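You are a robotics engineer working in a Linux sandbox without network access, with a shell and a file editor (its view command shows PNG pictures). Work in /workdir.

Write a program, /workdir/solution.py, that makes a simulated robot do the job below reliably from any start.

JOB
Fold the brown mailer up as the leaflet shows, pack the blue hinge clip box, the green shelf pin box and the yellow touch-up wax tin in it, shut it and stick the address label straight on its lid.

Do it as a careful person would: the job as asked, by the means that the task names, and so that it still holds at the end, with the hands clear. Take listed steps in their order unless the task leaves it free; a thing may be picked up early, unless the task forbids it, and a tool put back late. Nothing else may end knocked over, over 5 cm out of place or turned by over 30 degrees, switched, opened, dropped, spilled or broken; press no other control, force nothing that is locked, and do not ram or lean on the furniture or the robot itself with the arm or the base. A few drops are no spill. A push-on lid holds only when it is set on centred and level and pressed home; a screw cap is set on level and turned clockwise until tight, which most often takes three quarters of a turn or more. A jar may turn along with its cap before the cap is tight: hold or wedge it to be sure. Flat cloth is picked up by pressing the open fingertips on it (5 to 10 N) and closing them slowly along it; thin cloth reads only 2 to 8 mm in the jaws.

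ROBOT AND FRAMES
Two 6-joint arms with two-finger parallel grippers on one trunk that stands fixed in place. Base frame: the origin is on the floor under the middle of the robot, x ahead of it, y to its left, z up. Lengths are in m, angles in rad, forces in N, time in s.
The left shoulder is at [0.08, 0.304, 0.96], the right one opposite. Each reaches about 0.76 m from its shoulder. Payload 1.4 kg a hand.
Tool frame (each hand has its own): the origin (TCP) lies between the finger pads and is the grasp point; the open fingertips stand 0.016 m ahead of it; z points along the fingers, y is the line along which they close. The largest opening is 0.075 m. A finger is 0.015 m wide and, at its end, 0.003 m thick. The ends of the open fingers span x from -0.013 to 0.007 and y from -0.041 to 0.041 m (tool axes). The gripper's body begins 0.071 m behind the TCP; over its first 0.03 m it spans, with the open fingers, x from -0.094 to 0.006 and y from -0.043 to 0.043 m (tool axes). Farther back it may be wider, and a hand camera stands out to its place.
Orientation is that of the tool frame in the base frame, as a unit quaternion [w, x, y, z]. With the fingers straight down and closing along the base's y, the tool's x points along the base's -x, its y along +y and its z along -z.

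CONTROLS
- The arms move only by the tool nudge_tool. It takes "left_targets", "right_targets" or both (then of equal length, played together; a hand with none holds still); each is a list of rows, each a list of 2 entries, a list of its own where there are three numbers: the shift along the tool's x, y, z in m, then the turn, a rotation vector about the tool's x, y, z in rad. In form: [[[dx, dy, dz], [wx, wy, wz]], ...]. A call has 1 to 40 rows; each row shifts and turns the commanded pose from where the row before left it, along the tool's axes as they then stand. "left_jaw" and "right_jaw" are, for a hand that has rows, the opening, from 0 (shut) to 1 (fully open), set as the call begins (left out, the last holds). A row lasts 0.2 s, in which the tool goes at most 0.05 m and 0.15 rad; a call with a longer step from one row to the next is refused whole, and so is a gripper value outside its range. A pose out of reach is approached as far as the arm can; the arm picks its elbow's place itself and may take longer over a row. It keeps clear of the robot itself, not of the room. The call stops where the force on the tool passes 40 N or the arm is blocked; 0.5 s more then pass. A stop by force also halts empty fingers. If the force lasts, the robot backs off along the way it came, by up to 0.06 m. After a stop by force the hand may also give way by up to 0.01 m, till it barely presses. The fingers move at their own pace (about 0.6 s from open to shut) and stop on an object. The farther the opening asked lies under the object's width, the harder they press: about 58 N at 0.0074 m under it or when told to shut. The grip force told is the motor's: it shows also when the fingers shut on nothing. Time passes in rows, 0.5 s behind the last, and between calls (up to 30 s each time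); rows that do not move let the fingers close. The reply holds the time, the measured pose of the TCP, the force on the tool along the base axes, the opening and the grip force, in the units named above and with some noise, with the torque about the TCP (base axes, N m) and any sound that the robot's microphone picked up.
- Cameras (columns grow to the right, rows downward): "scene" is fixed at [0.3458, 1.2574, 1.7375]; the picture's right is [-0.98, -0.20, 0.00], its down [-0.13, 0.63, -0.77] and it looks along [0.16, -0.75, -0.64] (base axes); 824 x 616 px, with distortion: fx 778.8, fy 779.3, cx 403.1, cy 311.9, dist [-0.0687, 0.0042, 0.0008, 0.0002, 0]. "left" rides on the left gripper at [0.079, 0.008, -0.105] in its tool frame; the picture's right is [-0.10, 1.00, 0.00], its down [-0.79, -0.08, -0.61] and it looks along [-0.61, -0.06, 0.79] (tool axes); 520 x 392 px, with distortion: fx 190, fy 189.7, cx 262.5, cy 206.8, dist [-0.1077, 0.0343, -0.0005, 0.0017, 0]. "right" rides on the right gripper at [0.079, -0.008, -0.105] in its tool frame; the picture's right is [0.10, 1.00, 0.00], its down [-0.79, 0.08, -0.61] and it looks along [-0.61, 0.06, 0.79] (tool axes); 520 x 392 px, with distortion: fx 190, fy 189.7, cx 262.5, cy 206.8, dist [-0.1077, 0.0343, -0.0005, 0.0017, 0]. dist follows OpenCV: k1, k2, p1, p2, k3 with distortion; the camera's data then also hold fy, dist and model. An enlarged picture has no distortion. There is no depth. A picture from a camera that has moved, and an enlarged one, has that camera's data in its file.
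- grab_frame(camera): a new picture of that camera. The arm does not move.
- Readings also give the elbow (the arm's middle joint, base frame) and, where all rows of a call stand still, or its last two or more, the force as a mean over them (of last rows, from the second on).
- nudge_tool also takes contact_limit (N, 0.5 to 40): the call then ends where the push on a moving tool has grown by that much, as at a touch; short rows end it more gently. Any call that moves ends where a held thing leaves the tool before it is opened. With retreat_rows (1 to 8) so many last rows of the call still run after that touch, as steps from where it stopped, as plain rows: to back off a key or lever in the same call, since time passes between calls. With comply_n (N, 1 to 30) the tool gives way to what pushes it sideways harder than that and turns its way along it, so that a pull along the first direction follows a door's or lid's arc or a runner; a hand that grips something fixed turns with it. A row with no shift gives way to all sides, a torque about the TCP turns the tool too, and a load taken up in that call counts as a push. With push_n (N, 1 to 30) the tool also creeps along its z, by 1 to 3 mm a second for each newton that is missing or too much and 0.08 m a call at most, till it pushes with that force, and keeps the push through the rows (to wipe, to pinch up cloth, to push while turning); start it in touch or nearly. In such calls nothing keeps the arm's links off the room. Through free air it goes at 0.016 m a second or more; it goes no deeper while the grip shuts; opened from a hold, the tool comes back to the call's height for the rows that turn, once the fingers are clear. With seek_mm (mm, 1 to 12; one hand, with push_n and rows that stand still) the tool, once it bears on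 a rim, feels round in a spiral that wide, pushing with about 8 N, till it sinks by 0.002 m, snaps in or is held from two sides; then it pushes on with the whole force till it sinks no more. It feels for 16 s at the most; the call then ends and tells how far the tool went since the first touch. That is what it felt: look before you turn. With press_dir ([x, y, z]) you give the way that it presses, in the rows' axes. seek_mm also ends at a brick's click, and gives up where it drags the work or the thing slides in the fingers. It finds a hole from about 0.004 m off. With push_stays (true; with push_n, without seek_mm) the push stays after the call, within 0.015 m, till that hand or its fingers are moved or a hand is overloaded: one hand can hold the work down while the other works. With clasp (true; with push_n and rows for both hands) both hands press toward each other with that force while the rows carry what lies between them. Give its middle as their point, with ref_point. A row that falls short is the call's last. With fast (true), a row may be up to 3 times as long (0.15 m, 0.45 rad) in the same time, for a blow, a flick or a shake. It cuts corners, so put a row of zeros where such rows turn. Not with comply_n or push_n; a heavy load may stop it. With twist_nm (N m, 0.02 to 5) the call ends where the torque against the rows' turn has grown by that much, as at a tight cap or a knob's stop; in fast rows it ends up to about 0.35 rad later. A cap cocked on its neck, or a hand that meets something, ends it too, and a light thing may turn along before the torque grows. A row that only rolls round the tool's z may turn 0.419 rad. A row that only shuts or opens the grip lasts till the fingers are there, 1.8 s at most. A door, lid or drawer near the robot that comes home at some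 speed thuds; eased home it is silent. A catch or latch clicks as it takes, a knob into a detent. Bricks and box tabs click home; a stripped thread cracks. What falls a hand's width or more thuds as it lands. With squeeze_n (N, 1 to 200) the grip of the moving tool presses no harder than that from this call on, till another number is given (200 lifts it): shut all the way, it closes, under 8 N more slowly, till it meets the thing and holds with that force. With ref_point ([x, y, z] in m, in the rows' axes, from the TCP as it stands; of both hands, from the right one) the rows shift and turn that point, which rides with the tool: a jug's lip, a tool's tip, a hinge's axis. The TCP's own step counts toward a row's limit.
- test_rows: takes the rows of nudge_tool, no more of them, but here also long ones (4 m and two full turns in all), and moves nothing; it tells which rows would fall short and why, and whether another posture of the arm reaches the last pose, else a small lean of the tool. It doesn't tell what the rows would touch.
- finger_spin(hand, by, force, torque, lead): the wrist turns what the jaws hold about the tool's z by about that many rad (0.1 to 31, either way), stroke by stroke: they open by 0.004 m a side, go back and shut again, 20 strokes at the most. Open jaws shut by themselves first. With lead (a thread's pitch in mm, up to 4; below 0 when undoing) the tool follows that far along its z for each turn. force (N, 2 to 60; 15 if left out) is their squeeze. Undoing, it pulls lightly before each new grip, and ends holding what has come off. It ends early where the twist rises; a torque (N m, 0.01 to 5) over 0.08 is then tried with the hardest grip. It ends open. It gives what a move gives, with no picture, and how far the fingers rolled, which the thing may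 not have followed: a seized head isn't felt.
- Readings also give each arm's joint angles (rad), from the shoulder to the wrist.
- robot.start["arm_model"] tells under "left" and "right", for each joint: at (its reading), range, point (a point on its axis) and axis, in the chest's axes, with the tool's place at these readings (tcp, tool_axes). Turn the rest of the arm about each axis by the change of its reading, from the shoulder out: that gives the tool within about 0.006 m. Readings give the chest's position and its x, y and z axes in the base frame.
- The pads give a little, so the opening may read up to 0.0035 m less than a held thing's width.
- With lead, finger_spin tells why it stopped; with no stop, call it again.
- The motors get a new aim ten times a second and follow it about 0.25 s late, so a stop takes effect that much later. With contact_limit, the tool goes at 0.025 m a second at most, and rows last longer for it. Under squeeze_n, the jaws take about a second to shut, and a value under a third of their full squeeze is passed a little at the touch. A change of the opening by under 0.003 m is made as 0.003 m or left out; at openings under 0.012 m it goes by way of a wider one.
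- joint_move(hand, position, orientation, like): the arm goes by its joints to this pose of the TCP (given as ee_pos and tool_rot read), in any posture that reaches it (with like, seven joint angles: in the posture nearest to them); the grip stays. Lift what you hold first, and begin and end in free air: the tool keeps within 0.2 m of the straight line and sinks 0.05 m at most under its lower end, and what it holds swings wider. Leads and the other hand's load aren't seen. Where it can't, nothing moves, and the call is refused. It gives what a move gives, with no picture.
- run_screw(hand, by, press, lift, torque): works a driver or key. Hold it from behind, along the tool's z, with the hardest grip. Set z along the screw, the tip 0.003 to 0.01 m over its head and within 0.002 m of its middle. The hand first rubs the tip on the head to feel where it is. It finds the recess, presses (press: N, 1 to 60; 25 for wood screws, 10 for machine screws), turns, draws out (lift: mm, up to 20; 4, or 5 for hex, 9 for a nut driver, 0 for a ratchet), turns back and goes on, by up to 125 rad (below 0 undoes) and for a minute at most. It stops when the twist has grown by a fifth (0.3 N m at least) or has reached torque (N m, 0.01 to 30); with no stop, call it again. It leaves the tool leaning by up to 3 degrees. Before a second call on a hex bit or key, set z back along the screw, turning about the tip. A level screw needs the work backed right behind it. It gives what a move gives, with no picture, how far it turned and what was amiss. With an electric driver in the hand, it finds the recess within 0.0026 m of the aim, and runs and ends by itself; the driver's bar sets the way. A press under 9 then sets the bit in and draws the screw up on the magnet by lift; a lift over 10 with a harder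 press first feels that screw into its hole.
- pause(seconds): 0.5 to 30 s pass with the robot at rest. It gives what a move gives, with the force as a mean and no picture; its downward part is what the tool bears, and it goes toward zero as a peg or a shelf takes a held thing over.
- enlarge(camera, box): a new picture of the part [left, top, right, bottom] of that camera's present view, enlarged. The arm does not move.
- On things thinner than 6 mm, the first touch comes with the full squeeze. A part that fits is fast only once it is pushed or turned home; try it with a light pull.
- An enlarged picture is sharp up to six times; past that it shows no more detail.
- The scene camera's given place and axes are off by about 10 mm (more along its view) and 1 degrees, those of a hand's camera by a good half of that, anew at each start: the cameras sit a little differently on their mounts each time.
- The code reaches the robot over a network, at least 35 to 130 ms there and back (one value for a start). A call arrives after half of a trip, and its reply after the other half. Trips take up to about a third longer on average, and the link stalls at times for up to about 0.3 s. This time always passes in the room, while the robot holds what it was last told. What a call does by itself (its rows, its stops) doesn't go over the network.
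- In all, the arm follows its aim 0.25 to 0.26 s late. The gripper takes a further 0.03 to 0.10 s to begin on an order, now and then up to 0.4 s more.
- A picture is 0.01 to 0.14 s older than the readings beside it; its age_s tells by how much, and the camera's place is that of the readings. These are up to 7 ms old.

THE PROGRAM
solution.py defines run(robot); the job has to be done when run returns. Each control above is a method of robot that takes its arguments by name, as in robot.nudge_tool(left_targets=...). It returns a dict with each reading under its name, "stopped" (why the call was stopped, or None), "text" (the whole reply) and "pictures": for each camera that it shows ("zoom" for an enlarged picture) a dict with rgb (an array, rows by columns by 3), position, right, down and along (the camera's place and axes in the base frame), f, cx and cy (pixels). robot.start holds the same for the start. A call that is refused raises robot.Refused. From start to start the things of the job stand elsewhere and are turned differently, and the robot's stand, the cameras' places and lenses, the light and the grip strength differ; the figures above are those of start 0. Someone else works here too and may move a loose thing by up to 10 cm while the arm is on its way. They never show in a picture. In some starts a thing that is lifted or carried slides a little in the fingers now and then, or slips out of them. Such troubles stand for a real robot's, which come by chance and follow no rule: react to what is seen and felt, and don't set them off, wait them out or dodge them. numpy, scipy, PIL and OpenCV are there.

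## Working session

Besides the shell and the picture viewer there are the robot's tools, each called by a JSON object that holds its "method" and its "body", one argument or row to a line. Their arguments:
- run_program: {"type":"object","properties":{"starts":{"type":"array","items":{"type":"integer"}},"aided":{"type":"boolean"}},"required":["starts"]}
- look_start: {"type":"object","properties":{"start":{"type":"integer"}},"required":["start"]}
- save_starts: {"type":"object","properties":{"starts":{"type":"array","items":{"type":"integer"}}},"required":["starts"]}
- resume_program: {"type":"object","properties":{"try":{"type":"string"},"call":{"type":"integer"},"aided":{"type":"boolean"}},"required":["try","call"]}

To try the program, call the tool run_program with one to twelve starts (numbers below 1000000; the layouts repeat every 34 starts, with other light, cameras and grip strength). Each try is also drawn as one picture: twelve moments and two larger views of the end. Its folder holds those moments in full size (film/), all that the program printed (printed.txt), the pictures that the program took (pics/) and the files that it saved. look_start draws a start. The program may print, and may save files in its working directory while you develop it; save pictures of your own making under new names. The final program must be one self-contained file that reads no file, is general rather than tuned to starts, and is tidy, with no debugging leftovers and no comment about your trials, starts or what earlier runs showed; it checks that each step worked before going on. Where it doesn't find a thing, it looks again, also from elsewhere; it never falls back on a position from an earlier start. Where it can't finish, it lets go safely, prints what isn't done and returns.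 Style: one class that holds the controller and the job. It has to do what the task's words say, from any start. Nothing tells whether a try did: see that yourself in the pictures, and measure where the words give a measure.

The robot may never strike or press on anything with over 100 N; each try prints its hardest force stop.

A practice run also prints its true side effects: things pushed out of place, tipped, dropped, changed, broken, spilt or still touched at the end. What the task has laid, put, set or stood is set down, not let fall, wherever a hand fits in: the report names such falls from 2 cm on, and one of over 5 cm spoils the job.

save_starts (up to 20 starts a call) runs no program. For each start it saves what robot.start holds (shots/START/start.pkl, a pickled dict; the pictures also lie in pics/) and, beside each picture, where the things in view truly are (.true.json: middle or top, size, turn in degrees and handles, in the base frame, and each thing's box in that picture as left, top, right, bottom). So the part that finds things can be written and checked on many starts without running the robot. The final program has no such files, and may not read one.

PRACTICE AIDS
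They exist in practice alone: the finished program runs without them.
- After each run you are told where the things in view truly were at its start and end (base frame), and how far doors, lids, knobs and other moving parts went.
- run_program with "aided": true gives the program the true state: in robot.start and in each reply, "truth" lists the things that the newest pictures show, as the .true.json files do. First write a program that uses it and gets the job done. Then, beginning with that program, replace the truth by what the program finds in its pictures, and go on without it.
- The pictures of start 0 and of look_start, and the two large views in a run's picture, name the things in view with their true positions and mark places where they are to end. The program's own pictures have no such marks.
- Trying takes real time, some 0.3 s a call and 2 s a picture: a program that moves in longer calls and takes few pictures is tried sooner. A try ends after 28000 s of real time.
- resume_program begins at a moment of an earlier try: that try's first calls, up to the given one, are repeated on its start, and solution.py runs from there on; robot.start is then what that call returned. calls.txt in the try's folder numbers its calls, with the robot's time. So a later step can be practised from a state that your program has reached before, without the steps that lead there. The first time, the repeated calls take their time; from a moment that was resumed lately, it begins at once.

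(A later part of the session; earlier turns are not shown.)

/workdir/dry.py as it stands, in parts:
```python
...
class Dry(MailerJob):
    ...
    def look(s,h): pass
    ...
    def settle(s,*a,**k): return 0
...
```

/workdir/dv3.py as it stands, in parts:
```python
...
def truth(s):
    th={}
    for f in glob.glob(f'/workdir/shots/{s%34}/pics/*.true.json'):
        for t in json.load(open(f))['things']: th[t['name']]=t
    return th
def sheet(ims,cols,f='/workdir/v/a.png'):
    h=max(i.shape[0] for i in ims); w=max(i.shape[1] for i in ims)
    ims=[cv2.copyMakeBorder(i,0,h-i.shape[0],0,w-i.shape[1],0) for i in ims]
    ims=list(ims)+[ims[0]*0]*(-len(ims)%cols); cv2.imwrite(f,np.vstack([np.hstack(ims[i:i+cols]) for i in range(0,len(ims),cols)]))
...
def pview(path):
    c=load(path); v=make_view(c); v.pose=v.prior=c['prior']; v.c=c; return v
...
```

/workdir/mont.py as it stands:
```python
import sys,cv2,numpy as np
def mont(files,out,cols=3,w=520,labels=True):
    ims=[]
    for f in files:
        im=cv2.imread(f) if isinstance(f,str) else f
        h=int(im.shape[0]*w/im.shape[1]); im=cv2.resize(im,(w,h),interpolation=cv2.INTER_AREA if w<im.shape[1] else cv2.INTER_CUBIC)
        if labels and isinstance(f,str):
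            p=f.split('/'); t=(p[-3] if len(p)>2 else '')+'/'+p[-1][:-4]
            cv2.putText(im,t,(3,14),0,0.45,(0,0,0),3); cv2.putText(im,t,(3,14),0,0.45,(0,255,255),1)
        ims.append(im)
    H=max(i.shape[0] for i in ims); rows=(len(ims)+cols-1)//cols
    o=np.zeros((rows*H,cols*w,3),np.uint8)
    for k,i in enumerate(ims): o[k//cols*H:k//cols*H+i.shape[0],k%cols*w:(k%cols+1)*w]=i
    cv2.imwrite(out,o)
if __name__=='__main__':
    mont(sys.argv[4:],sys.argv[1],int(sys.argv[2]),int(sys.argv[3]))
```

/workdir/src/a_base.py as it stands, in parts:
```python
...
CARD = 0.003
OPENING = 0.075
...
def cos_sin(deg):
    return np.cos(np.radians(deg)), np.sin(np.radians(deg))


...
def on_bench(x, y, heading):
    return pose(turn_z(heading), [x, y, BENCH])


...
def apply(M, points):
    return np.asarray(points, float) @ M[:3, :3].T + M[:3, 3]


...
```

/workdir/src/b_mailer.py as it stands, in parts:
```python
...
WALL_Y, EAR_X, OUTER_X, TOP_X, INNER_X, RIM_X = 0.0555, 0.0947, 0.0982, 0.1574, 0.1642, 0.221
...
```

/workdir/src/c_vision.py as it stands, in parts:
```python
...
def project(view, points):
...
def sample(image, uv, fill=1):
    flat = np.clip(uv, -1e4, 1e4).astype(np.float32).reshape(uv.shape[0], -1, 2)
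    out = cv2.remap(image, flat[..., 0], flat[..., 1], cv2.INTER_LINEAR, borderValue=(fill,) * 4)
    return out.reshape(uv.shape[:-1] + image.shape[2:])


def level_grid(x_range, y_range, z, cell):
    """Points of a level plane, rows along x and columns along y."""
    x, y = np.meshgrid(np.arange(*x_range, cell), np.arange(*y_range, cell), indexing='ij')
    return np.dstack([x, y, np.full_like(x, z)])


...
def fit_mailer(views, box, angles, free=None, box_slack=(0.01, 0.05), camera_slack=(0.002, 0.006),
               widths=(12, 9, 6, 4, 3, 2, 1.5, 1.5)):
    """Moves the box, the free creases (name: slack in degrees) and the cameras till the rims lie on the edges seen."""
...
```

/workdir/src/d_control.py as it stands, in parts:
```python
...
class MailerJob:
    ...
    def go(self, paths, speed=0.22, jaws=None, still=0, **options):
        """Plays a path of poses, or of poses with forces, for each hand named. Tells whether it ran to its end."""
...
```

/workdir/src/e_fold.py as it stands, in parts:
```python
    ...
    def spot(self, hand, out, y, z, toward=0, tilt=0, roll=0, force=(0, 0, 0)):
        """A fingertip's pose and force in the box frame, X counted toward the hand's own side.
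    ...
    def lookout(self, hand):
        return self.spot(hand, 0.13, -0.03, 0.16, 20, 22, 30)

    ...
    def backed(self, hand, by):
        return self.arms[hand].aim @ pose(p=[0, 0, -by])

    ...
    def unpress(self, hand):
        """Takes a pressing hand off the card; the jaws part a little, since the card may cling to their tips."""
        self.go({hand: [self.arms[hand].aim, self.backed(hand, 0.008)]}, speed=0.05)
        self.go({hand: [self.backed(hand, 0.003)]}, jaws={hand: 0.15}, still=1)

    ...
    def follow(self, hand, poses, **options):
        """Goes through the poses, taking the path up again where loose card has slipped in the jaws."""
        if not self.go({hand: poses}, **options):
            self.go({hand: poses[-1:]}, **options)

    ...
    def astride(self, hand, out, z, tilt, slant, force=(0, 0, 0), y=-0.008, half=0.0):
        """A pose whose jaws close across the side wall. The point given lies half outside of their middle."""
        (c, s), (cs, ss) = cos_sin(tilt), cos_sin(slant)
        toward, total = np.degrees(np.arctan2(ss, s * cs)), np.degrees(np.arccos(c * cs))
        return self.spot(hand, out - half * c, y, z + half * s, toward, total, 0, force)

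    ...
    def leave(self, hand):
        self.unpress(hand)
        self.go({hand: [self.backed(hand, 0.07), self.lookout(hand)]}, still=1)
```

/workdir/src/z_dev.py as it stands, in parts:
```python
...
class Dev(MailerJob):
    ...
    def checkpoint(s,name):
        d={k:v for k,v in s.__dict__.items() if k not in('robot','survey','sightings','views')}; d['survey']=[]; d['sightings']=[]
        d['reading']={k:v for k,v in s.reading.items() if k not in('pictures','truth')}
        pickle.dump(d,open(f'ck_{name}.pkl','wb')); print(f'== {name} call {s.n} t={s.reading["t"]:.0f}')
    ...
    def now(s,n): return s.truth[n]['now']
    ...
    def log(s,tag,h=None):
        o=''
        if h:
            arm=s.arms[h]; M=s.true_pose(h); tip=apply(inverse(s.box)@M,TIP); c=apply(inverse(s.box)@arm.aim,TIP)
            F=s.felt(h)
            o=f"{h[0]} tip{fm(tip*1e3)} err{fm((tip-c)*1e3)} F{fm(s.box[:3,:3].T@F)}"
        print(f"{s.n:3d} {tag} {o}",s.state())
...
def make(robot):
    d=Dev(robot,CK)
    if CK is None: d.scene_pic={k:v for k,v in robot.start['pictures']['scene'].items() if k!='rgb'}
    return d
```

```bash
cd /workdir; grep -v "^truly" runs/047_start32/printed.txt | cut -c1-170 | tail -22; echo; cut -c1-170 runs/048_start32/printed.txt | tail -14
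```

```text
181 push 148 l tip[-51 -20 33] err[-1 0 1] F[0 3 -5] bw=82 fw=142 lbe=-2 lfe=-15 rbe=-5 rfe=-16 dbox[-2 -1 0]
181 settled l tip[-51 -20 33] err[-1 0 1] F[0 3 -5] bw=82 fw=142 lbe=-2 lfe=-15 rbe=-5 rfe=-16 dbox[-2 -1 0]
182 dwelt l tip[-51 -19 33] err[-1 1 1] F[1 3 -5] bw=82 fw=143 lbe=-2 lfe=-19 rbe=-5 rfe=-19 dbox[-2 0 0]
186 track 0.63 n259 fw:77 lfe:2 | bw=82 fw=86 lfe=-2 llw=-7 rbe=-5 rfe=-9 dbox[-2 -0 0]
188 behind l tip[-51 -84 44] err[-1 0 -1] F[0 -0 0] bw=82 fw=86 lfe=-2 rbe=-5 rfe=-9 dbox[-2 -0 0]
189 push 101 l tip[-51 -51 46] err[-1 2 -2] F[-1 -1 3] bw=82 fw=98 lfe=-2 rbe=-5 rfe=-9 dbox[-2 -0 0]
190 push 124 l tip[-51 -31 42] err[-1 4 -1] F[-1 1 0] bw=82 fw=125 lbe=-2 lfe=-2 rbe=-5 rfe=-9 dbox[-2 -0 0]
191 push 148 l tip[-51 -19 33] err[-1 1 1] F[2 4 -7] bw=82 fw=143 lbe=-2 lfe=-16 rbe=-5 rfe=-17 dbox[-2 -0 0]
194 settled l tip[-51 -18 32] err[-1 2 0] F[3 4 -8] bw=82 fw=144 lbe=-2 lfe=-22 rbe=-5 rfe=-22 dbox[-2 -0 0]
195 dwelt l tip[-51 -18 32] err[-1 2 0] F[3 4 -8] bw=82 fw=144 lbe=-2 lfe=-23 rbe=-5 rfe=-22 dbox[-2 -0 0]
199 track 0.64 n259 fw:77 lfe:1 | bw=82 fw=86 lfe=-3 llw=-7 rbe=-5 rfe=-10 dbox[-2 -1 0]
Traceback (most recent call last):
  File "solution.py", line 1013, in run
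    d.fold_wall('front wall'); d.leave('right'); d.track({'front wall':(0,110),'back wall':(0,110)}); d.checkpoint('front')
    ~~~~~~~~~~~^^^^^^^^^^^^^^
  File "solution.py", line 851, in fold_wall
    raise Unfinished(f'the {wall} does not stand')
<run_path>.Unfinished: the front wall does not stand

 97 lifted [36.7 33.2] l tip[-113 -79 37] err[-4 1 -2] F[3 -0 -0] bw=83 lbe=-2 lfe=42 dbox[-4 -0 0]
 98 left l tip[-134 -80 44] err[1 -0 -0] F[-0 0 0] bw=83 lfe=17 rbe=-5 dbox[-4 -0 0]
101 track 0.63 n260 fw:0 lfe:17 | bw=83 lbe=-2 lfe=17 llw=-7 rbe=-5 dbox[-4 1 1]
115 dwelt l tip[-124 -61 18] err[-2 -5 -8] F[-1 -0 3] bw=83 fw=98 lfe=-10 rbe=-5 dbox[-4 1 1]
120 track 0.67 n272 fw:58 lfe:0 | bw=83 fw=57 llw=-7 rbe=-5 dbox[-4 0 0]
122 behind l tip[-51 -103 36] err[-1 -1 -1] F[-0 -0 1] bw=83 fw=57 lfe=2 rbe=-5 dbox[-4 0 0]
123 push 88 l tip[-51 -68 45] err[-1 -3 -2] F[1 5 -2] bw=83 fw=79 lfe=2 rbe=-5 dbox[-4 0 0]
124 push 118 l tip[-52 -41 41] err[-2 -1 -4] F[-1 2 1] bw=83 fw=115 lfe=2 rbe=-5 dbox[-4 0 0]
125 push 148 l tip[-50 -24 32] err[-0 -4 1] F[2 4 -8] bw=83 fw=139 lbe=-2 lfe=-8 rbe=-5 rfe=-7 dbox[-4 0 0]
128 settled l tip[-51 -22 30] err[-1 -2 -2] F[3 6 -9] bw=83 fw=143 lbe=-2 lfe=-20 rbe=-5 rfe=-18 dbox[-4 0 0]
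129 dwelt l tip[-51 -21 30] err[-1 -1 -2] F[3 6 -9] bw=83 fw=143 lbe=-2 lfe=-20 rbe=-5 rfe=-20 dbox[-4 0 0]
133 track 0.64 n234 fw:80 lfe:12 | bw=83 fw=85 lfe=-2 llw=-7 rbe=-5 rfe=-8 dbox[-2 0 0]
138 track 0.64 n620 fw:79 bw:82 | lbe=-2 lfe=-2 llw=-7 rbe=-5 rfe=-8 dbox[-3 0 0]
== front call 138 t=246
```

```bash
cd /workdir && cat > e2.py <<'E'
def run(robot):
    d=make(robot); s=d; hand=h='left'; opening=0.048; face=OUTER_X+CARD/2
    def at(out, z, tilt, slant, force=(0, 0, 0), half=opening / 2):
        return s.astride(hand, out, z, tilt, slant, force, half=half)
    def fine(t):
        o,p,i=(s.now('left '+k) for k in('outer wall','wall top','inner wall')); x=98.2+sum(l*cos_sin(a)[0] for l,a in((59.2,o),(6.8,o+p),(60.3,o+p+i))); z=1.5+sum(l*cos_sin(a)[1] for l,a in((59.2,o),(6.8,o+p),(60.3,o+p+i)))
        print(s.n,t,o,p,i,f'tab x{x:.1f} z{z:.1f}',s.now('back wall'),s.now('front wall'),s.now('left back ear'),s.now('left front ear'),s.reading['left_gripper_width'])
    s.unpress('right'); s.go({'right':[s.backed('right',0.07),s.spot('right',0.095,0,0.1,0,8,90)]},jaws={'right':0.9})
    s.go({'right':[s.spot('right',0.095,0,0.068,0,8,90),s.spot('right',0.095,0,0.059,0,8,90,(0,0,-5))]},speed=0.04,still=1); s.log('on ears','right')
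    s.go({'right':[s.spot('right',0.095,0,0.056,0,8,90,(0,0,-7))]},speed=0.01,jaws={'right':0.65},still=3); s.log('pulled','right'); fine('pulled')
    s.go({hand: [at(face, 0.012, 0, 28, (0, 0, -3), 0.012)]}, speed=0.05, jaws={hand: 0.4}); fine('in')
    for w in(0.022,0.018,0.014,0.0):
        s.go({hand: [at(face, 0.01, 0, 28, (0, 0, -2), max(w/2,0.005))]}, speed=0.02, jaws={hand: w/OPENING}, still=4, squeeze_n=200); fine(w)
    s.look('right'); s.log('sq',hand); s.checkpoint('sq')
    s.go({}, jaws={hand: 0.4}, still=3); fine('open')
    s.go({hand: [s.backed(hand, 0.075)]}, speed=0.12); fine('out')
E
./mk e2.py 55 rolled
```

```text
resume 055_start32 call 218
```

{"method": "resume_program", "body": {
  "try": "055_start32",
  "call": 218,
  "aided": true
}}

```text
start 32: the program ran to its end; ended at 443 s after 15 calls; force stops 0; side effects: sp box right front ear is still touched; picture: runs/057_start32/film.png
truly, at the start (base frame, m): brown mailer middle [0.418, -0.009, 0.741], turned -96.0 degrees; blue hinge clip box middle [0.505, 0.387, 0.749], turned 174.0 degrees; brown mailer inside top [0.422, -0.01, 0.743], turned -96.0 degrees; green shelf pin box middle [0.487, 0.286, 0.748], turned 15.0 degrees; yellow touch-up wax tin middle [0.572, 0.26, 0.748], turned -102.0 degrees; address label middle [0.525, -0.321, 0.815], turned -111.0 degrees; brown mailer left front ear middle [0.347, 0.118, 0.741], turned to -0.0 degrees (shut 90.0, open 0.0); brown mailer left inner wall middle [0.438, 0.183, 0.741], turned to 0.0 degrees (shut 90.0, open 0.0); brown mailer left wall top middle [0.434, 0.151, 0.741], turned to 0.0 degrees (shut 90.0, open 0.0); brown mailer right inner wall middle [0.399, -0.202, 0.741], turned to 0.0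 degrees (shut 90.0, open 0.0); brown mailer left outer wall middle [0.431, 0.118, 0.741], turned to -0.0 degrees (shut 90.0, open 0.0); label feeder middle [0.565, -0.336, 0.777], turned -111.0 degrees; brown mailer right wall top middle [0.403, -0.17, 0.741], turned to 0.0 degrees (shut 90.0, open 0.0); brown mailer right front ear middle [0.323, -0.12, 0.741], turned to -0.0 degrees (shut 90.0, open 0.0); brown mailer front wall middle [0.334, -0.001, 0.741], turned to 0.0 degrees (shut 90.0, open 0.0); brown mailer left back ear middle [0.513, 0.101, 0.741], turned to 0.0 degrees (shut 90.0, open 0.0)
truly, at the end (base frame, m): brown mailer middle [0.388, 0.001, 0.741], turned -98.0 degrees; blue hinge clip box middle [0.505, 0.387, 0.749], turned 174.0 degrees; brown mailer inside top [0.392, 0.0, 0.743], turned -98.0 degrees; green shelf pin box middle [0.45, 0.261, 0.748], turned -8.0 degrees; yellow touch-up wax tin middle [0.572, 0.26, 0.748], turned -102.0 degrees; address label middle [0.525, -0.32, 0.815], turned -111.0 degrees; brown mailer left inner wall middle [0.403, 0.107, 0.804], turned to 62.8 degrees (shut 90.0, open 0.0); brown mailer right front ear middle [0.345, -0.089, 0.769], turned to 89.0 degrees (shut 90.0, open 0.0); brown mailer right back ear middle [0.409, -0.096, 0.772], turned to 94.8 degrees (shut 90.0, open 0.0); brown mailer left front ear middle [0.372, 0.099, 0.769], turned to 88.6 degrees (shut 90.0, open 0.0); brown mailer left wall top middle [0.407, 0.134, 0.791], turned to 46.9 degrees (shut 90.0, open 0.0); brown mailer right outer wall middle [0.37, -0.126, 0.742], turned to 0.8 degrees (shut 90.0, open 0.0); brown mailer left outer wall middle [0.404, 0.116, 0.765], turned to 51.1 degrees (shut 90.0, open 0.0); brown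 mailer right lid wing middle [0.442, -0.117, 0.854], turned to 0.3 degrees (shut 90.0, open 0.0); brown mailer right wall top middle [0.365, -0.158, 0.742], turned to 0.4 degrees (shut 90.0, open 0.0); brown mailer left back ear middle [0.436, 0.091, 0.772], turned to 86.9 degrees (shut 90.0, open 0.0)
truly, parts that move: brown mailer left front ear turns from 90 (shut) to 0 (open) degrees: -0 at the start, -0 to 112.8 on the way, 88.6 at the end; brown mailer left inner wall turns from 90 (shut) to 0 (open) degrees: 0 at the start, 0 to 111.5 on the way, 62.8 at the end; brown mailer left wall top turns from 90 (shut) to 0 (open) degrees: 0 at the start, 0 to 90.2 on the way, 46.9 at the end; brown mailer right inner wall turns from 90 (shut) to 0 (open) degrees: 0 at the start, 0 to 0 on the way, 0 at the end; brown mailer left outer wall turns from 90 (shut) to 0 (open) degrees: -0 at the start, -0 to 92 on the way, 51.1 at the end; brown mailer right wall top turns from 90 (shut) to 0 (open) degrees: 0 at the start, 0 to 0.4 on the way, 0.4 at the end; brown mailer right front ear turns from 90 (shut) to 0 (open) degrees: -0 at the start, -0 to 91.3 on the way, 89 at the end; brown mailer front wall turns from 90 (shut) to 0 (open) degrees: 0 at the start, 0 to 91.3 on the way, 91.3 at the end
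   !! 219 right hand out of reach, approached as far as the arm can: row 4 (row 4: the arm would meet the other arm; short by 0.011 m and 0.035 rad)
222 on ears r tip[101 -5 58] err[6 -5 -1] F[-1 1 -8] fw=83 lbe=93 lfe=90 liw=48 low=90 lwt=77 rbe=95 rfe=89 dbox[1 -1 -1]
223 pulled r tip[101 -5 55] err[6 -5 -1] F[-1 1 -10] fw=91 lbe=90 lfe=90 liw=48 low=90 lwt=77 rbe=95 rfe=89 dbox[1 -1 -1]
223 pulled 90.3 76.8 48.3 tab x42.1 z27.3 82.2 91.3 89.9 89.8 0.0487
224 in 90.3 90.2 71.3 tab x72.3 z3.4 82.2 91.3 89.8 89.8 0.0298
225 0.022 89.7 83.7 81.4 tab x75.9 z3.3 82.2 91.3 89.5 89.5 0.0234
   !! 226 stopped in row 2 (left hand): the held thing left the tool; the commanded pose is now the measured one
227 0.018 89.3 72.9 99.6 tab x83.8 z3.1 82.2 91.3 89.4 89.5 0.0162
   !! 228 stopped in row 5 (left hand): the held thing left the tool; the commanded pose is now the measured one
229 0.014 89.6 70.5 104.2 tab x86.2 z3.0 82.2 91.3 89.4 89.5 0.014
230 0.0 90.0 68.6 111.5 tab x92.0 z2.9 82.2 91.3 89.5 89.6 0.0084
231 sq l tip[-87 -11 9] err[8 -3 -1] F[-1 1 -4] lbe=90 lfe=90 liw=112 low=90 lwt=69 rbe=95 rfe=91 dbox[3 -1 -1]
== sq call 231 t=440
232 open 89.5 70.0 103.3 tab x84.8 z3.3 82.2 91.3 89.4 89.5 0.0305
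233 out 51.1 46.9 62.8 tab x77.5 z74.1 82.2 91.3 86.9 88.6 0.0304
```

```bash
cd /workdir && cat > t2.py <<'E'
exec(open('/workdir/dv3.py').read())
ims=[]
for f in sorted(glob.glob('/workdir/runs/028_start32/p*_left.png'))[:7]:
    v=pview(f); m=truth(32)['brown mailer'] if 0 else v.c['truth']['brown mailer']; B=on_bench(*m['centre'][:2],m['yaw'])
    fit=fit_mailer([v],B,{},box_slack=(1e-5,1e-5),camera_slack=(0.015,0.06))
    g=level_grid((-0.24,-0.07),(-0.065,0.065),0.003,0.0004); im=sample(v.rgb,project(v,apply(B,g)),0)[:,:,::-1].copy()
    for x in(-0.089,-0.094,-0.0982,-0.221,-0.2245): cv2.line(im,(0,int((x+0.24)/0.0004)),(12,int((x+0.24)/0.0004)),(0,0,255),1)
    ims.append(im)
sheet(ims[2:6],4)
E
python3 t2.py; python3 mont.py v/b.png 2 700 runs/057_start32/p231_right.png runs/056_start32/p235_right.png; ls runs/056_start32/*.png
```

```text
runs/056_start32/film.png
runs/056_start32/p224_right.png
runs/056_start32/p234_right.png
runs/056_start32/p235_right.png
runs/056_start32/p236_scene.png
```

View /workdir/v/a.png

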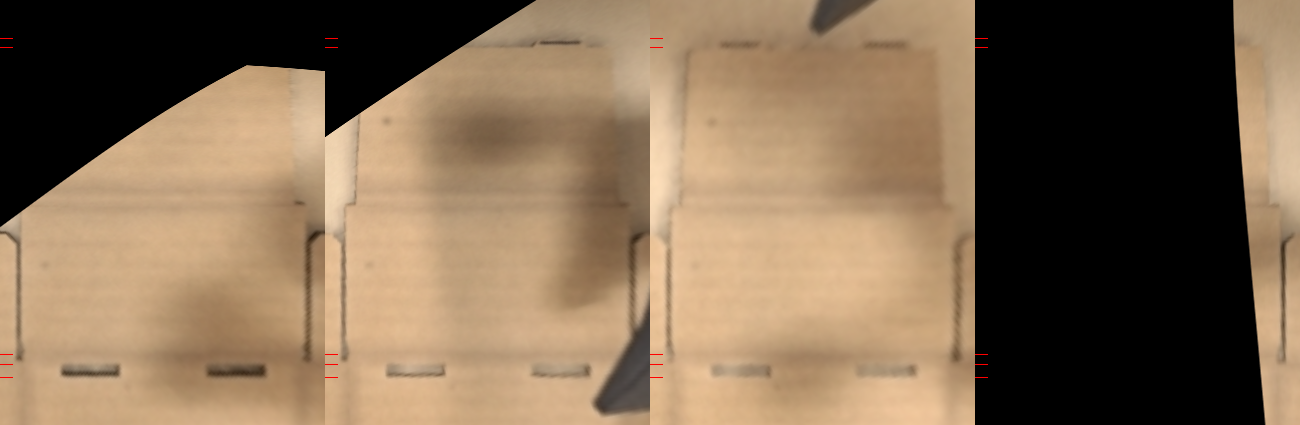

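```bash
cd /workdir && python3 - <<'E'
s=open('e2.py').read()
s=s[:s.index("    s.unpress('right')")]+'''    s.go({hand: [at(face, 0.022, 0, 28, (0, 0, -2), 0.005)]}, speed=0.015, jaws={hand: 0}, still=6, squeeze_n=30); fine('sq30'); s.log('',hand)
    for q,F in((14,10),(10,14),(7,14),(5,14),(20,5)):
        s.go({hand: [at(face, 0.018, 0, 28, (0, 0, -F), 0.005)]}, speed=0.02, still=4, squeeze_n=q); fine(f'q{q} F{F}'); s.log(f"g{s.reading['left_grasp_force']}",hand)
    s.go({hand: [at(face, 0.018, 0, 28, (0, 0, 0), 0.005)]}, jaws={hand: 0.4}, still=3, squeeze_n=200); fine('open')
    s.go({hand: [s.backed(hand, 0.075)]}, speed=0.12); s.look(h); fine('out')
'''
open('e2.py','w').write(s)
E
./mk e2.py 55 rolled
```

```text
resume 055_start32 call 218
```

{"method": "resume_program", "body": {
  "try": "055_start32",
  "call": 218,
  "aided": true
}}

```text
start 32: the program ran to its end; ended at 436 s after 9 calls; force stops 0; side effects: sp box is still touched; picture: runs/058_start32/film.png
truly, at the start (base frame, m): brown mailer middle [0.418, -0.009, 0.741], turned -96.0 degrees; blue hinge clip box middle [0.505, 0.387, 0.749], turned 174.0 degrees; brown mailer inside top [0.422, -0.01, 0.743], turned -96.0 degrees; green shelf pin box middle [0.487, 0.286, 0.748], turned 15.0 degrees; yellow touch-up wax tin middle [0.572, 0.26, 0.748], turned -102.0 degrees; address label middle [0.525, -0.321, 0.815], turned -111.0 degrees; brown mailer left front ear middle [0.347, 0.118, 0.741], turned to -0.0 degrees (shut 90.0, open 0.0); brown mailer left inner wall middle [0.438, 0.183, 0.741], turned to 0.0 degrees (shut 90.0, open 0.0); brown mailer left wall top middle [0.434, 0.151, 0.741], turned to 0.0 degrees (shut 90.0, open 0.0); brown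 mailer right inner wall middle [0.399, -0.202, 0.741], turned to 0.0 degrees (shut 90.0, open 0.0); brown mailer left outer wall middle [0.431, 0.118, 0.741], turned to -0.0 degrees (shut 90.0, open 0.0); label feeder middle [0.565, -0.336, 0.777], turned -111.0 degrees; brown mailer right wall top middle [0.403, -0.17, 0.741], turned to 0.0 degrees (shut 90.0, open 0.0); brown mailer right front ear middle [0.323, -0.12, 0.741], turned to -0.0 degrees (shut 90.0, open 0.0); brown mailer front wall middle [0.334, -0.001, 0.741], turned to 0.0 degrees (shut 90.0, open 0.0); brown mailer left back ear middle [0.513, 0.101, 0.741], turned to 0.0 degrees (shut 90.0, open 0.0)
truly, at the end (base frame, m): brown mailer middle [0.394, 0.0, 0.741], turned -100.0 degrees; blue hinge clip box middle [0.505, 0.387, 0.749], turned 174.0 degrees; brown mailer inside top [0.398, -0.001, 0.743], turned -100.0 degrees; green shelf pin box middle [0.45, 0.261, 0.748], turned -8.0 degrees; yellow touch-up wax tin middle [0.572, 0.26, 0.748], turned -102.0 degrees; address label middle [0.525, -0.32, 0.815], turned -111.0 degrees; brown mailer front wall middle [0.337, 0.01, 0.771], turned to 84.0 degrees (shut 90.0, open 0.0); brown mailer left inner wall middle [0.414, 0.106, 0.805], turned to 65.6 degrees (shut 90.0, open 0.0); brown mailer left front ear middle [0.378, 0.1, 0.772], turned to 86.9 degrees (shut 90.0, open 0.0); brown mailer right front ear middle [0.344, -0.088, 0.772], turned to 88.8 degrees (shut 90.0, open 0.0); brown mailer left wall top middle [0.418, 0.133, 0.791], turned to 41.2 degrees (shut 90.0, open 0.0); brown mailer back wall middle [0.453, -0.011, 0.771], turned to 82.3 degrees (shut 90.0, open 0.0); brown mailer right back ear middle [0.413, -0.098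, 0.773], turned to 94.9 degrees (shut 90.0, open 0.0); brown mailer left outer wall middle [0.415, 0.115, 0.765], turned to 50.8 degrees (shut 90.0, open 0.0); brown mailer left back ear middle [0.446, 0.088, 0.773], turned to 87.1 degrees (shut 90.0, open 0.0); brown mailer right outer wall middle [0.372, -0.126, 0.742], turned to 0.0 degrees (shut 90.0, open 0.0)
truly, parts that move: brown mailer left front ear turns from 90 (shut) to 0 (open) degrees: -0 at the start, -0 to 112.8 on the way, 86.9 at the end; brown mailer left inner wall turns from 90 (shut) to 0 (open) degrees: 0 at the start, 0 to 111.1 on the way, 65.6 at the end; brown mailer left wall top turns from 90 (shut) to 0 (open) degrees: 0 at the start, 0 to 74.9 on the way, 41.2 at the end; brown mailer right inner wall turns from 90 (shut) to 0 (open) degrees: 0 at the start, 0 to 0 on the way, 0 at the end; brown mailer left outer wall turns from 90 (shut) to 0 (open) degrees: -0 at the start, -0 to 92 on the way, 50.8 at the end; brown mailer right wall top turns from 90 (shut) to 0 (open) degrees: 0 at the start, 0 to 0 on the way, 0 at the end; brown mailer right front ear turns from 90 (shut) to 0 (open) degrees: -0 at the start, -0 to 88.8 on the way, 88.8 at the end; brown mailer front wall turns from 90 (shut) to 0 (open) degrees: 0 at the start, 0 to 84.7 on the way, 84 at the end
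219 sq30 90.0 69.0 111.1 tab x92.0 z2.8 82.4 84.0 89.6 89.6 0.0085
219  l tip[-93 -6 28] err[2 2 6] F[0 2 -6] bw=82 fw=84 lbe=90 lfe=90 liw=111 low=90 lwt=69 rbe=95 rfe=89 dbox[-3 0 0]
220 q14 F10 90.0 69.0 111.1 tab x92.0 z2.8 82.4 84.0 89.6 89.6 0.0085
220 g34.5 l tip[-92 -5 29] err[3 3 11] F[-0 3 -17] bw=82 fw=84 lbe=90 lfe=90 liw=111 low=90 lwt=69 rbe=95 rfe=89 dbox[-3 0 0]
221 q10 F14 90.0 69.0 111.0 tab x91.9 z2.8 82.4 84.0 89.6 89.6 0.0085
221 g35.5 l tip[-91 -5 29] err[3 3 11] F[-0 2 -20] bw=82 fw=84 lbe=90 lfe=90 liw=111 low=90 lwt=69 rbe=95 rfe=89 dbox[-3 0 0]
222 q7 F14 90.0 69.1 111.0 tab x92.0 z2.8 82.4 84.0 89.6 89.6 0.0085
222 g34.6 l tip[-91 -5 29] err[3 3 11] F[-0 2 -20] bw=82 fw=84 lbe=90 lfe=90 liw=111 low=90 lwt=69 rbe=95 rfe=89 dbox[-3 0 0]
223 q5 F14 90.0 69.1 111.0 tab x92.0 z2.8 82.4 84.0 89.6 89.6 0.0085
223 g34.7 l tip[-91 -5 29] err[3 3 11] F[-0 2 -20] bw=82 fw=84 lbe=90 lfe=90 liw=111 low=90 lwt=69 rbe=95 rfe=89 dbox[-3 0 0]
224 q20 F5 90.0 69.1 111.0 tab x92.0 z2.8 82.4 84.0 89.6 89.6 0.0085
224 g34.5 l tip[-93 -6 28] err[2 2 10] F[0 2 -11] bw=82 fw=84 lbe=90 lfe=90 liw=111 low=90 lwt=69 rbe=95 rfe=89 dbox[-3 0 0]
225 open 89.2 66.6 103.2 tab x81.3 z4.3 82.4 84.0 89.3 89.4 0.0297
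227 out 50.8 41.2 65.6 tab x79.6 z77.2 82.3 84.0 87.1 86.9 0.0295
```

```bash
cd /workdir && python3 - <<'E'
s=open('e2.py').read()
s=s[:s.index("    s.go({hand: [at(face, 0.022")]+'''    s.go({hand: [at(face, 0.036, 0, 28, (0, 0, -2), 0.008)]}, speed=0.015, jaws={hand: 0.2}, still=2); fine('w15'); s.log(f"g{s.reading['left_grasp_force']}",hand)
    for w,z,F in((0.012,0.032,10),(0.009,0.028,14),(0.006,0.024,22),(0.012,0.02,10),(0.009,0.016,14)):
        s.go({hand: [at(face, z, 0, 28, (0, 0, -F), 0.005)]}, speed=0.02, still=4, jaws={hand:w/OPENING}); fine(f'w{w} F{F}'); s.log(f"g{s.reading['left_grasp_force']}",hand)
    s.go({hand: [at(face, 0.018, 0, 28, (0, 0, 0), 0.005)]}, jaws={hand: 0.4}, still=3, squeeze_n=200); fine('open')
    s.go({hand: [s.backed(hand, 0.075)]}, speed=0.12); s.look(h); fine('out')
'''
open('e2.py','w').write(s)
E
./mk e2.py 55 rolled
```

```text
resume 055_start32 call 218
```

{"method": "resume_program", "body": {
  "try": "055_start32",
  "call": 218,
  "aided": true
}}

```text
start 32: the program ran to its end; ended at 441 s after 11 calls; force stops 0; side effects: sp box is still touched; picture: runs/059_start32/film.png
truly, at the start (base frame, m): brown mailer middle [0.418, -0.009, 0.741], turned -96.0 degrees; blue hinge clip box middle [0.505, 0.387, 0.749], turned 174.0 degrees; brown mailer inside top [0.422, -0.01, 0.743], turned -96.0 degrees; green shelf pin box middle [0.487, 0.286, 0.748], turned 15.0 degrees; yellow touch-up wax tin middle [0.572, 0.26, 0.748], turned -102.0 degrees; address label middle [0.525, -0.321, 0.815], turned -111.0 degrees; brown mailer left front ear middle [0.347, 0.118, 0.741], turned to -0.0 degrees (shut 90.0, open 0.0); brown mailer left inner wall middle [0.438, 0.183, 0.741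], turned to 0.0 degrees (shut 90.0, open 0.0); brown mailer left wall top middle [0.434, 0.151, 0.741], turned to 0.0 degrees (shut 90.0, open 0.0); brown mailer right inner wall middle [0.399, -0.202, 0.741], turned to 0.0 degrees (shut 90.0, open 0.0); brown mailer left outer wall middle [0.431, 0.118, 0.741], turned to -0.0 degrees (shut 90.0, open 0.0); label feeder middle [0.565, -0.336, 0.777], turned -111.0 degrees; brown mailer right wall top middle [0.403, -0.17, 0.741], turned to 0.0 degrees (shut 90.0, open 0.0); brown mailer right front ear middle [0.323, -0.12, 0.741], turned to -0.0 degrees (shut 90.0, open 0.0); brown mailer front wall middle [0.334, -0.001, 0.741], turned to 0.0 degrees (shut 90.0, open 0.0); brown mailer left back ear middle [0.513, 0.101, 0.741], turned to 0.0 degrees (shut 90.0, open 0.0)
truly, at the end (base frame, m): brown mailer middle [0.395, 0.001, 0.741], turned -100.0 degrees; blue hinge clip box middle [0.505, 0.387, 0.749], turned 174.0 degrees; brown mailer inside top [0.398, 0.0, 0.743], turned -100.0 degrees; green shelf pin box middle [0.45, 0.261, 0.748], turned -8.0 degrees; yellow touch-up wax tin middle [0.572, 0.26, 0.748], turned -102.0 degrees; address label middle [0.525, -0.32, 0.815], turned -111.0 degrees; brown mailer front wall middle [0.336, 0.011, 0.77], turned to 82.2 degrees (shut 90.0, open 0.0); brown mailer left wall top middle [0.411, 0.094, 0.802], turned to 71.1 degrees (shut 90.0, open 0.0); brown mailer left front ear middle [0.377, 0.1, 0.773], turned to 89.8 degrees (shut 90.0, open 0.0); brown mailer right front ear middle [0.343, -0.087, 0.773], turned to 88.8 degrees (shut 90.0, open 0.0); brown mailer back wall middle [0.453, -0.01, 0.771], turned to 82.6 degrees (shut 90.0, open 0.0); brown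 mailer left inner wall middle [0.411, 0.091, 0.774], turned to 107.9 degrees (shut 90.0, open 0.0); brown mailer left outer wall middle [0.412, 0.097, 0.771], turned to 89.8 degrees (shut 90.0, open 0.0); brown mailer right back ear middle [0.413, -0.097, 0.773], turned to 94.9 degrees (shut 90.0, open 0.0); brown mailer left back ear middle [0.446, 0.088, 0.773], turned to 89.5 degrees (shut 90.0, open 0.0); brown mailer right outer wall middle [0.372, -0.125, 0.742], turned to 0.0 degrees (shut 90.0, open 0.0)
truly, parts that move: brown mailer left front ear turns from 90 (shut) to 0 (open) degrees: -0 at the start, -0 to 112.8 on the way, 89.8 at the end; brown mailer left inner wall turns from 90 (shut) to 0 (open) degrees: 0 at the start, 0 to 108 on the way, 107.9 at the end; brown mailer left wall top turns from 90 (shut) to 0 (open) degrees: 0 at the start, 0 to 76.2 on the way, 71.1 at the end; brown mailer right inner wall turns from 90 (shut) to 0 (open) degrees: 0 at the start, 0 to 0 on the way, 0 at the end; brown mailer left outer wall turns from 90 (shut) to 0 (open) degrees: -0 at the start, -0 to 92 on the way, 89.8 at the end; brown mailer right wall top turns from 90 (shut) to 0 (open) degrees: 0 at the start, 0 to 0 on the way, 0 at the end; brown mailer right front ear turns from 90 (shut) to 0 (open) degrees: -0 at the start, -0 to 88.8 on the way, 88.8 at the end; brown mailer front wall turns from 90 (shut) to 0 (open) degrees: 0 at the start, 0 to 84.7 on the way, 82.2 at the end
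   !! 219 stopped in row 8 (left hand): the held thing left the tool; the commanded pose is now the measured one
220 w15 90.1 76.0 92.5 tab x79.6 z3.2 82.4 84.0 91.6 89.6 0.0151
220 g2.3 l tip[-90 -6 36] err[0 0 0] F[-0 -0 0] bw=82 fw=84 lbe=92 lfe=90 liw=92 low=90 lwt=76 lw=-7 rbe=95 rfe=89 dbox[-3 1 0]
221 w0.012 F10 90.6 72.6 97.9 tab x81.7 z3.1 82.4 83.9 92.2 92.2 0.0133
221 g12.2 l tip[-89 -4 36] err[6 4 4] F[-1 1 -12] bw=82 fw=84 lbe=92 lfe=92 liw=98 low=91 lwt=73 lw=-7 rbe=95 rfe=89 dbox[-3 1 0]
   !! 222 stopped in row 5 (left hand): the held thing left the tool; the commanded pose is now the measured one
223 w0.009 F14 89.8 73.2 106.9 tab x91.8 z2.4 82.7 82.0 89.7 89.9 0.0092
223 g6.3 l tip[-93 -29 6] err[0 0 0] F[-0 -0 0] bw=83 fw=82 lbe=90 lfe=90 liw=107 low=90 lwt=73 rbe=95 rfe=89 dbox[-3 1 0]
224 w0.006 F22 89.8 73.2 107.0 tab x91.9 z2.4 82.7 82.0 89.5 89.6 0.0088
224 g24.8 l tip[-93 -27 7] err[2 -19 -17] F[-2 -3 -13] bw=83 fw=82 lbe=90 lfe=90 liw=107 low=90 lwt=73 rbe=95 rfe=89 dbox[-3 1 0]
225 w0.012 F10 89.9 71.8 107.7 tab x91.2 z2.5 82.7 81.9 89.5 89.9 0.0119
225 g1.0 l tip[-94 -28 5] err[1 -20 -15] F[-2 -1 -3] bw=83 fw=82 lbe=90 lfe=90 liw=108 low=90 lwt=72 rbe=95 rfe=89 dbox[-4 1 0]
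226 w0.009 F14 89.9 71.7 108.0 tab x91.4 z2.5 82.7 81.9 89.5 89.9 0.0099
226 g0.3 l tip[-92 -28 5] err[2 -20 -11] F[-2 0 -11] bw=83 fw=82 lbe=90 lfe=90 liw=108 low=90 lwt=72 rbe=95 rfe=89 dbox[-4 1 0]
227 open 89.8 71.1 107.9 tab x90.7 z2.6 82.6 82.0 89.5 89.8 0.03
229 out 89.8 71.1 107.9 tab x90.7 z2.6 82.6 82.2 89.5 89.8 0.03
```

```bash
cd /workdir; python3 - <<'E'
s=open('e2.py').read()
s=s[:s.index("    s.go({hand: [at(face, 0.036")]+'''    s.follow(hand, [at(face, 0.022, 0, 28, (0, 0, -2), 0.011)], speed=0.02, jaws={hand: 0.3}); fine('w22'); s.log(f"g{s.reading['left_grasp_force']}",hand)
    s.follow(hand, [at(face, 0.008, 0, 28, (0, 0, -3), 0.005)], speed=0.01, still=3, jaws={hand:0.0092/OPENING}); fine('w9'); s.log(f"g{s.reading['left_grasp_force']}",hand)
    s.go({hand: [at(face, 0.008, 0, 28, (0, 0, 0), 0.005)]}, jaws={hand: 0.4}, still=2); fine('open')
    s.go({hand: [s.backed(hand, 0.085)]}, speed=0.12); fine('out'); s.checkpoint('caught')
    s.leave('right')
    s.go({hand: [s.spot(hand,0.094,0,0.08,0,5,85)]}, jaws={hand:0.5},still=1); s.settle([hand],3,1); s.log('above',hand)
    for F in (3,7,11,15,20):
        s.go({hand: [s.spot(hand,0.094,0,0.063,0,5,85,(0,0,-F))]}, speed=0.03, still=2); fine(F); s.log(f'F{F}',hand)
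    s.go({hand: [s.spot(hand,0.094,0,0.063,0,5,85),s.spot(hand,0.094,0,0.09,0,5,85),s.lookout(hand)]},still=1); s.look(hand); fine('off')
'''
open('e2.py','w').write(s)
E
./mk e2.py 55 rolled
```

```text
resume 055_start32 call 218
```

{"method": "resume_program", "body": {
  "try": "055_start32",
  "call": 218,
  "aided": true
}}

```text
start 32: the program ran to its end; ended at 453 s after 18 calls; force stops 0; side effects: none; picture: runs/060_start32/film.png
truly, at the start (base frame, m): brown mailer middle [0.418, -0.009, 0.741], turned -96.0 degrees; blue hinge clip box middle [0.505, 0.387, 0.749], turned 174.0 degrees; brown mailer inside top [0.422, -0.01, 0.743], turned -96.0 degrees; green shelf pin box middle [0.487, 0.286, 0.748], turned 15.0 degrees; yellow touch-up wax tin middle [0.572, 0.26, 0.748], turned -102.0 degrees; address label middle [0.525, -0.321, 0.815], turned -111.0 degrees; brown mailer left front ear middle [0.347, 0.118, 0.741], turned to -0.0 degrees (shut 90.0, open 0.0); brown mailer left inner wall middle [0.438, 0.183, 0.741], turned to 0.0 degrees (shut 90.0, open 0.0); brown mailer left wall top middle [0.434, 0.151, 0.741], turned to 0.0 degrees (shut 90.0, open 0.0); brown mailer right inner wall middle [0.399, -0.202, 0.741], turned to 0.0 degrees (shut 90.0, open 0.0); brown mailer left outer wall middle [0.431, 0.118, 0.741], turned to -0.0 degrees (shut 90.0, open 0.0); label feeder middle [0.565, -0.336, 0.777], turned -111.0 degrees; brown mailer right wall top middle [0.403, -0.17, 0.741], turned to 0.0 degrees (shut 90.0, open 0.0); brown mailer right front ear middle [0.323, -0.12, 0.741], turned to -0.0 degrees (shut 90.0, open 0.0); brown mailer front wall middle [0.334, -0.001, 0.741], turned to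 0.0 degrees (shut 90.0, open 0.0); brown mailer left back ear middle [0.513, 0.101, 0.741], turned to 0.0 degrees (shut 90.0, open 0.0)
truly, at the end (base frame, m): brown mailer middle [0.394, -0.001, 0.741], turned -100.0 degrees; blue hinge clip box middle [0.505, 0.387, 0.749], turned 174.0 degrees; brown mailer inside top [0.398, -0.002, 0.743], turned -100.0 degrees; green shelf pin box middle [0.45, 0.261, 0.748], turned -8.0 degrees; yellow touch-up wax tin middle [0.572, 0.26, 0.748], turned -102.0 degrees; address label middle [0.525, -0.32, 0.815], turned -111.0 degrees; brown mailer left inner wall middle [0.414, 0.107, 0.805], turned to 64.1 degrees (shut 90.0, open 0.0); brown mailer right lid wing middle [0.443, -0.12, 0.854], turned to 0.3 degrees (shut 90.0, open 0.0); brown mailer left lid wing middle [0.484, 0.093, 0.854], turned to -6.9 degrees (shut 90.0, open 0.0); brown mailer left wall top middle [0.418, 0.133, 0.79], turned to 41.7 degrees (shut 90.0, open 0.0); brown mailer right front ear middle [0.344, -0.089, 0.772], turned to 88.7 degrees (shut 90.0, open 0.0); brown mailer left front ear middle [0.378, 0.1, 0.772], turned to 86.9 degrees (shut 90.0, open 0.0); brown mailer left outer wall middle [0.415, 0.114, 0.764], turned to 49.9 degrees (shut 90.0, open 0.0); brown mailer right back ear middle [0.411, -0.099, 0.772], turned to 94.8 degrees (shut 90.0, open 0.0); brown mailer left back ear middle [0.445, 0.087, 0.772], turned to 87.3 degrees (shut 90.0, open 0.0); brown mailer right outer wall middle [0.371, -0.127, 0.742], turned to 0.0 degrees (shut 90.0, open 0.0)
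truly, parts that move: brown mailer left front ear turns from 90 (shut) to 0 (open) degrees: -0 at the start, -0 to 112.8 on the way, 86.9 at the end; brown mailer left inner wall turns from 90 (shut) to 0 (open) degrees: 0 at the start, 0 to 110.4 on the way, 64.1 at the end; brown mailer left wall top turns from 90 (shut) to 0 (open) degrees: 0 at the start, 0 to 78.5 on the way, 41.7 at the end; brown mailer right inner wall turns from 90 (shut) to 0 (open) degrees: 0 at the start, 0 to 0 on the way, 0 at the end; brown mailer left outer wall turns from 90 (shut) to 0 (open) degrees: -0 at the start, -0 to 92 on the way, 49.9 at the end; brown mailer right wall top turns from 90 (shut) to 0 (open) degrees: 0 at the start, 0 to 0 on the way, 0 at the end; brown mailer right front ear turns from 90 (shut) to 0 (open) degrees: -0 at the start, -0 to 88.8 on the way, 88.7 at the end; brown mailer front wall turns from 90 (shut) to 0 (open) degrees: 0 at the start, 0 to 84.7 on the way, 84 at the end
219 w22 88.9 78.5 88.1 tab x77.6 z3.8 82.4 84.0 89.3 89.3 0.021
219 g1.4 l tip[-88 -9 20] err[1 -1 -2] F[-0 -1 -1] bw=82 fw=84 lbe=89 lfe=89 liw=88 low=89 lwt=78 rbe=95 rfe=89 dbox[-3 0 0]
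   !! 220 stopped in row 11 (left hand): the held thing left the tool; the commanded pose is now the measured one
222 w9 90.0 69.7 110.4 tab x91.9 z2.8 82.4 83.9 89.6 89.6 0.009
222 g28.3 l tip[-94 -13 6] err[1 -5 -2] F[-0 1 -3] bw=82 fw=84 lbe=90 lfe=90 liw=110 low=90 lwt=70 rbe=95 rfe=89 dbox[-3 1 -1]
223 open 89.2 67.3 102.8 tab x81.6 z4.2 82.4 83.9 89.3 89.4 0.03
224 out 50.8 41.7 64.1 tab x80.0 z78.1 82.3 83.9 87.2 87.0 0.0298
== caught call 224 t=434
229 above l tip[-94 1 81] err[0 1 1] F[0 0 -1] bw=82 fw=84 lbe=87 lfe=87 liw=64 low=51 lwt=42 lw=-7 dbox[-2 0 0]
230 3 49.0 46.3 72.5 tab x77.5 z65.7 82.2 83.9 87.2 86.9 0.0378
230 F3 l tip[-93 -1 63] err[1 -1 0] F[-0 0 -4] bw=82 fw=84 lbe=87 lfe=87 liw=72 low=49 lwt=46 lw=-7 dbox[-2 0 0]
231 7 49.0 46.3 72.6 tab x77.5 z65.6 82.3 83.9 87.4 86.9 0.0378
231 F7 l tip[-93 -1 63] err[1 -1 -0] F[-0 0 -8] bw=82 fw=84 lbe=87 lfe=87 liw=73 low=49 lwt=46 lw=-7 dbox[-2 0 0]
232 11 49.2 46.3 72.8 tab x77.2 z65.3 82.5 83.9 88.1 86.9 0.0378
232 F11 l tip[-92 -0 63] err[2 -0 -0] F[-0 -0 -12] bw=82 fw=84 lbe=88 lfe=87 liw=73 low=49 lwt=46 lw=-7 dbox[-2 0 0]
233 15 49.8 46.3 73.0 tab x76.5 z64.9 82.8 83.9 89.9 86.9 0.0378
233 F15 l tip[-92 0 63] err[2 0 -0] F[-1 -0 -15] bw=83 fw=84 lbe=90 lfe=87 liw=73 low=50 lwt=46 lw=-7 dbox[-2 0 0]
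234 20 50.2 46.2 73.3 tab x76.0 z64.5 83.2 84.0 91.2 87.9 0.0378
234 F20 l tip[-91 -1 62] err[3 -1 -1] F[-1 -0 -20] bw=83 fw=84 lbe=91 lfe=88 liw=73 low=50 lwt=46 lw=-7 dbox[-2 0 0]
236 off 49.9 41.7 64.1 tab x81.2 z78.4 83.2 84.0 87.3 86.9 0.0378
```

```bash
cd /workdir && python3 - <<'E'
s=open('e2.py').read()
a=s.index("    s.follow(hand, [at(face, 0.022"); b=s.index("    s.leave('right')")
s=s[:a]+'''    s.follow(hand, [at(face, 0.028, 0, 28, (0, 0, -2), 0.005)], speed=0.02, jaws={hand: 0}, still=7, squeeze_n=30); fine('sq'); s.log(f"g{s.reading['left_grasp_force']}",hand)
    foot=0.09
    s.go({hand: [at(face, 0.028, 0, 28, (6, 0, -2), 0.005)]})
    s.follow(hand, [at(foot, 0.028, 0, 28, (8, 0, -2), -0.009)], speed=0.02, jaws={hand:0.018/OPENING}, still=1, squeeze_n=200); fine('single'); s.log(f"g{s.reading['left_grasp_force']}",hand)
    for z,N,P in((0.02,8,7),(0.012,8,7),(0.008,12,12)):
        s.go({hand: [at(foot, z, 0, 28, (N, 0, -P), -0.009)]}, speed=0.02, still=1); fine(f'N{N}'); s.log(f"g{s.reading['left_grasp_force']}",hand)
    s.go({hand: [at(face, 0.01, 0, 28, (0, 0, 0), 0.005)]}, jaws={hand: 0.4}, still=2); fine('open')
    s.go({hand: [s.backed(hand, 0.085)]}, speed=0.12); fine('out'); s.checkpoint('caught')
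    if s.now('left outer wall')<80: return
'''+s[b:]
open('e2.py','w').write(s)
E
./mk e2.py 55 rolled
```

```text
resume 055_start32 call 218
```

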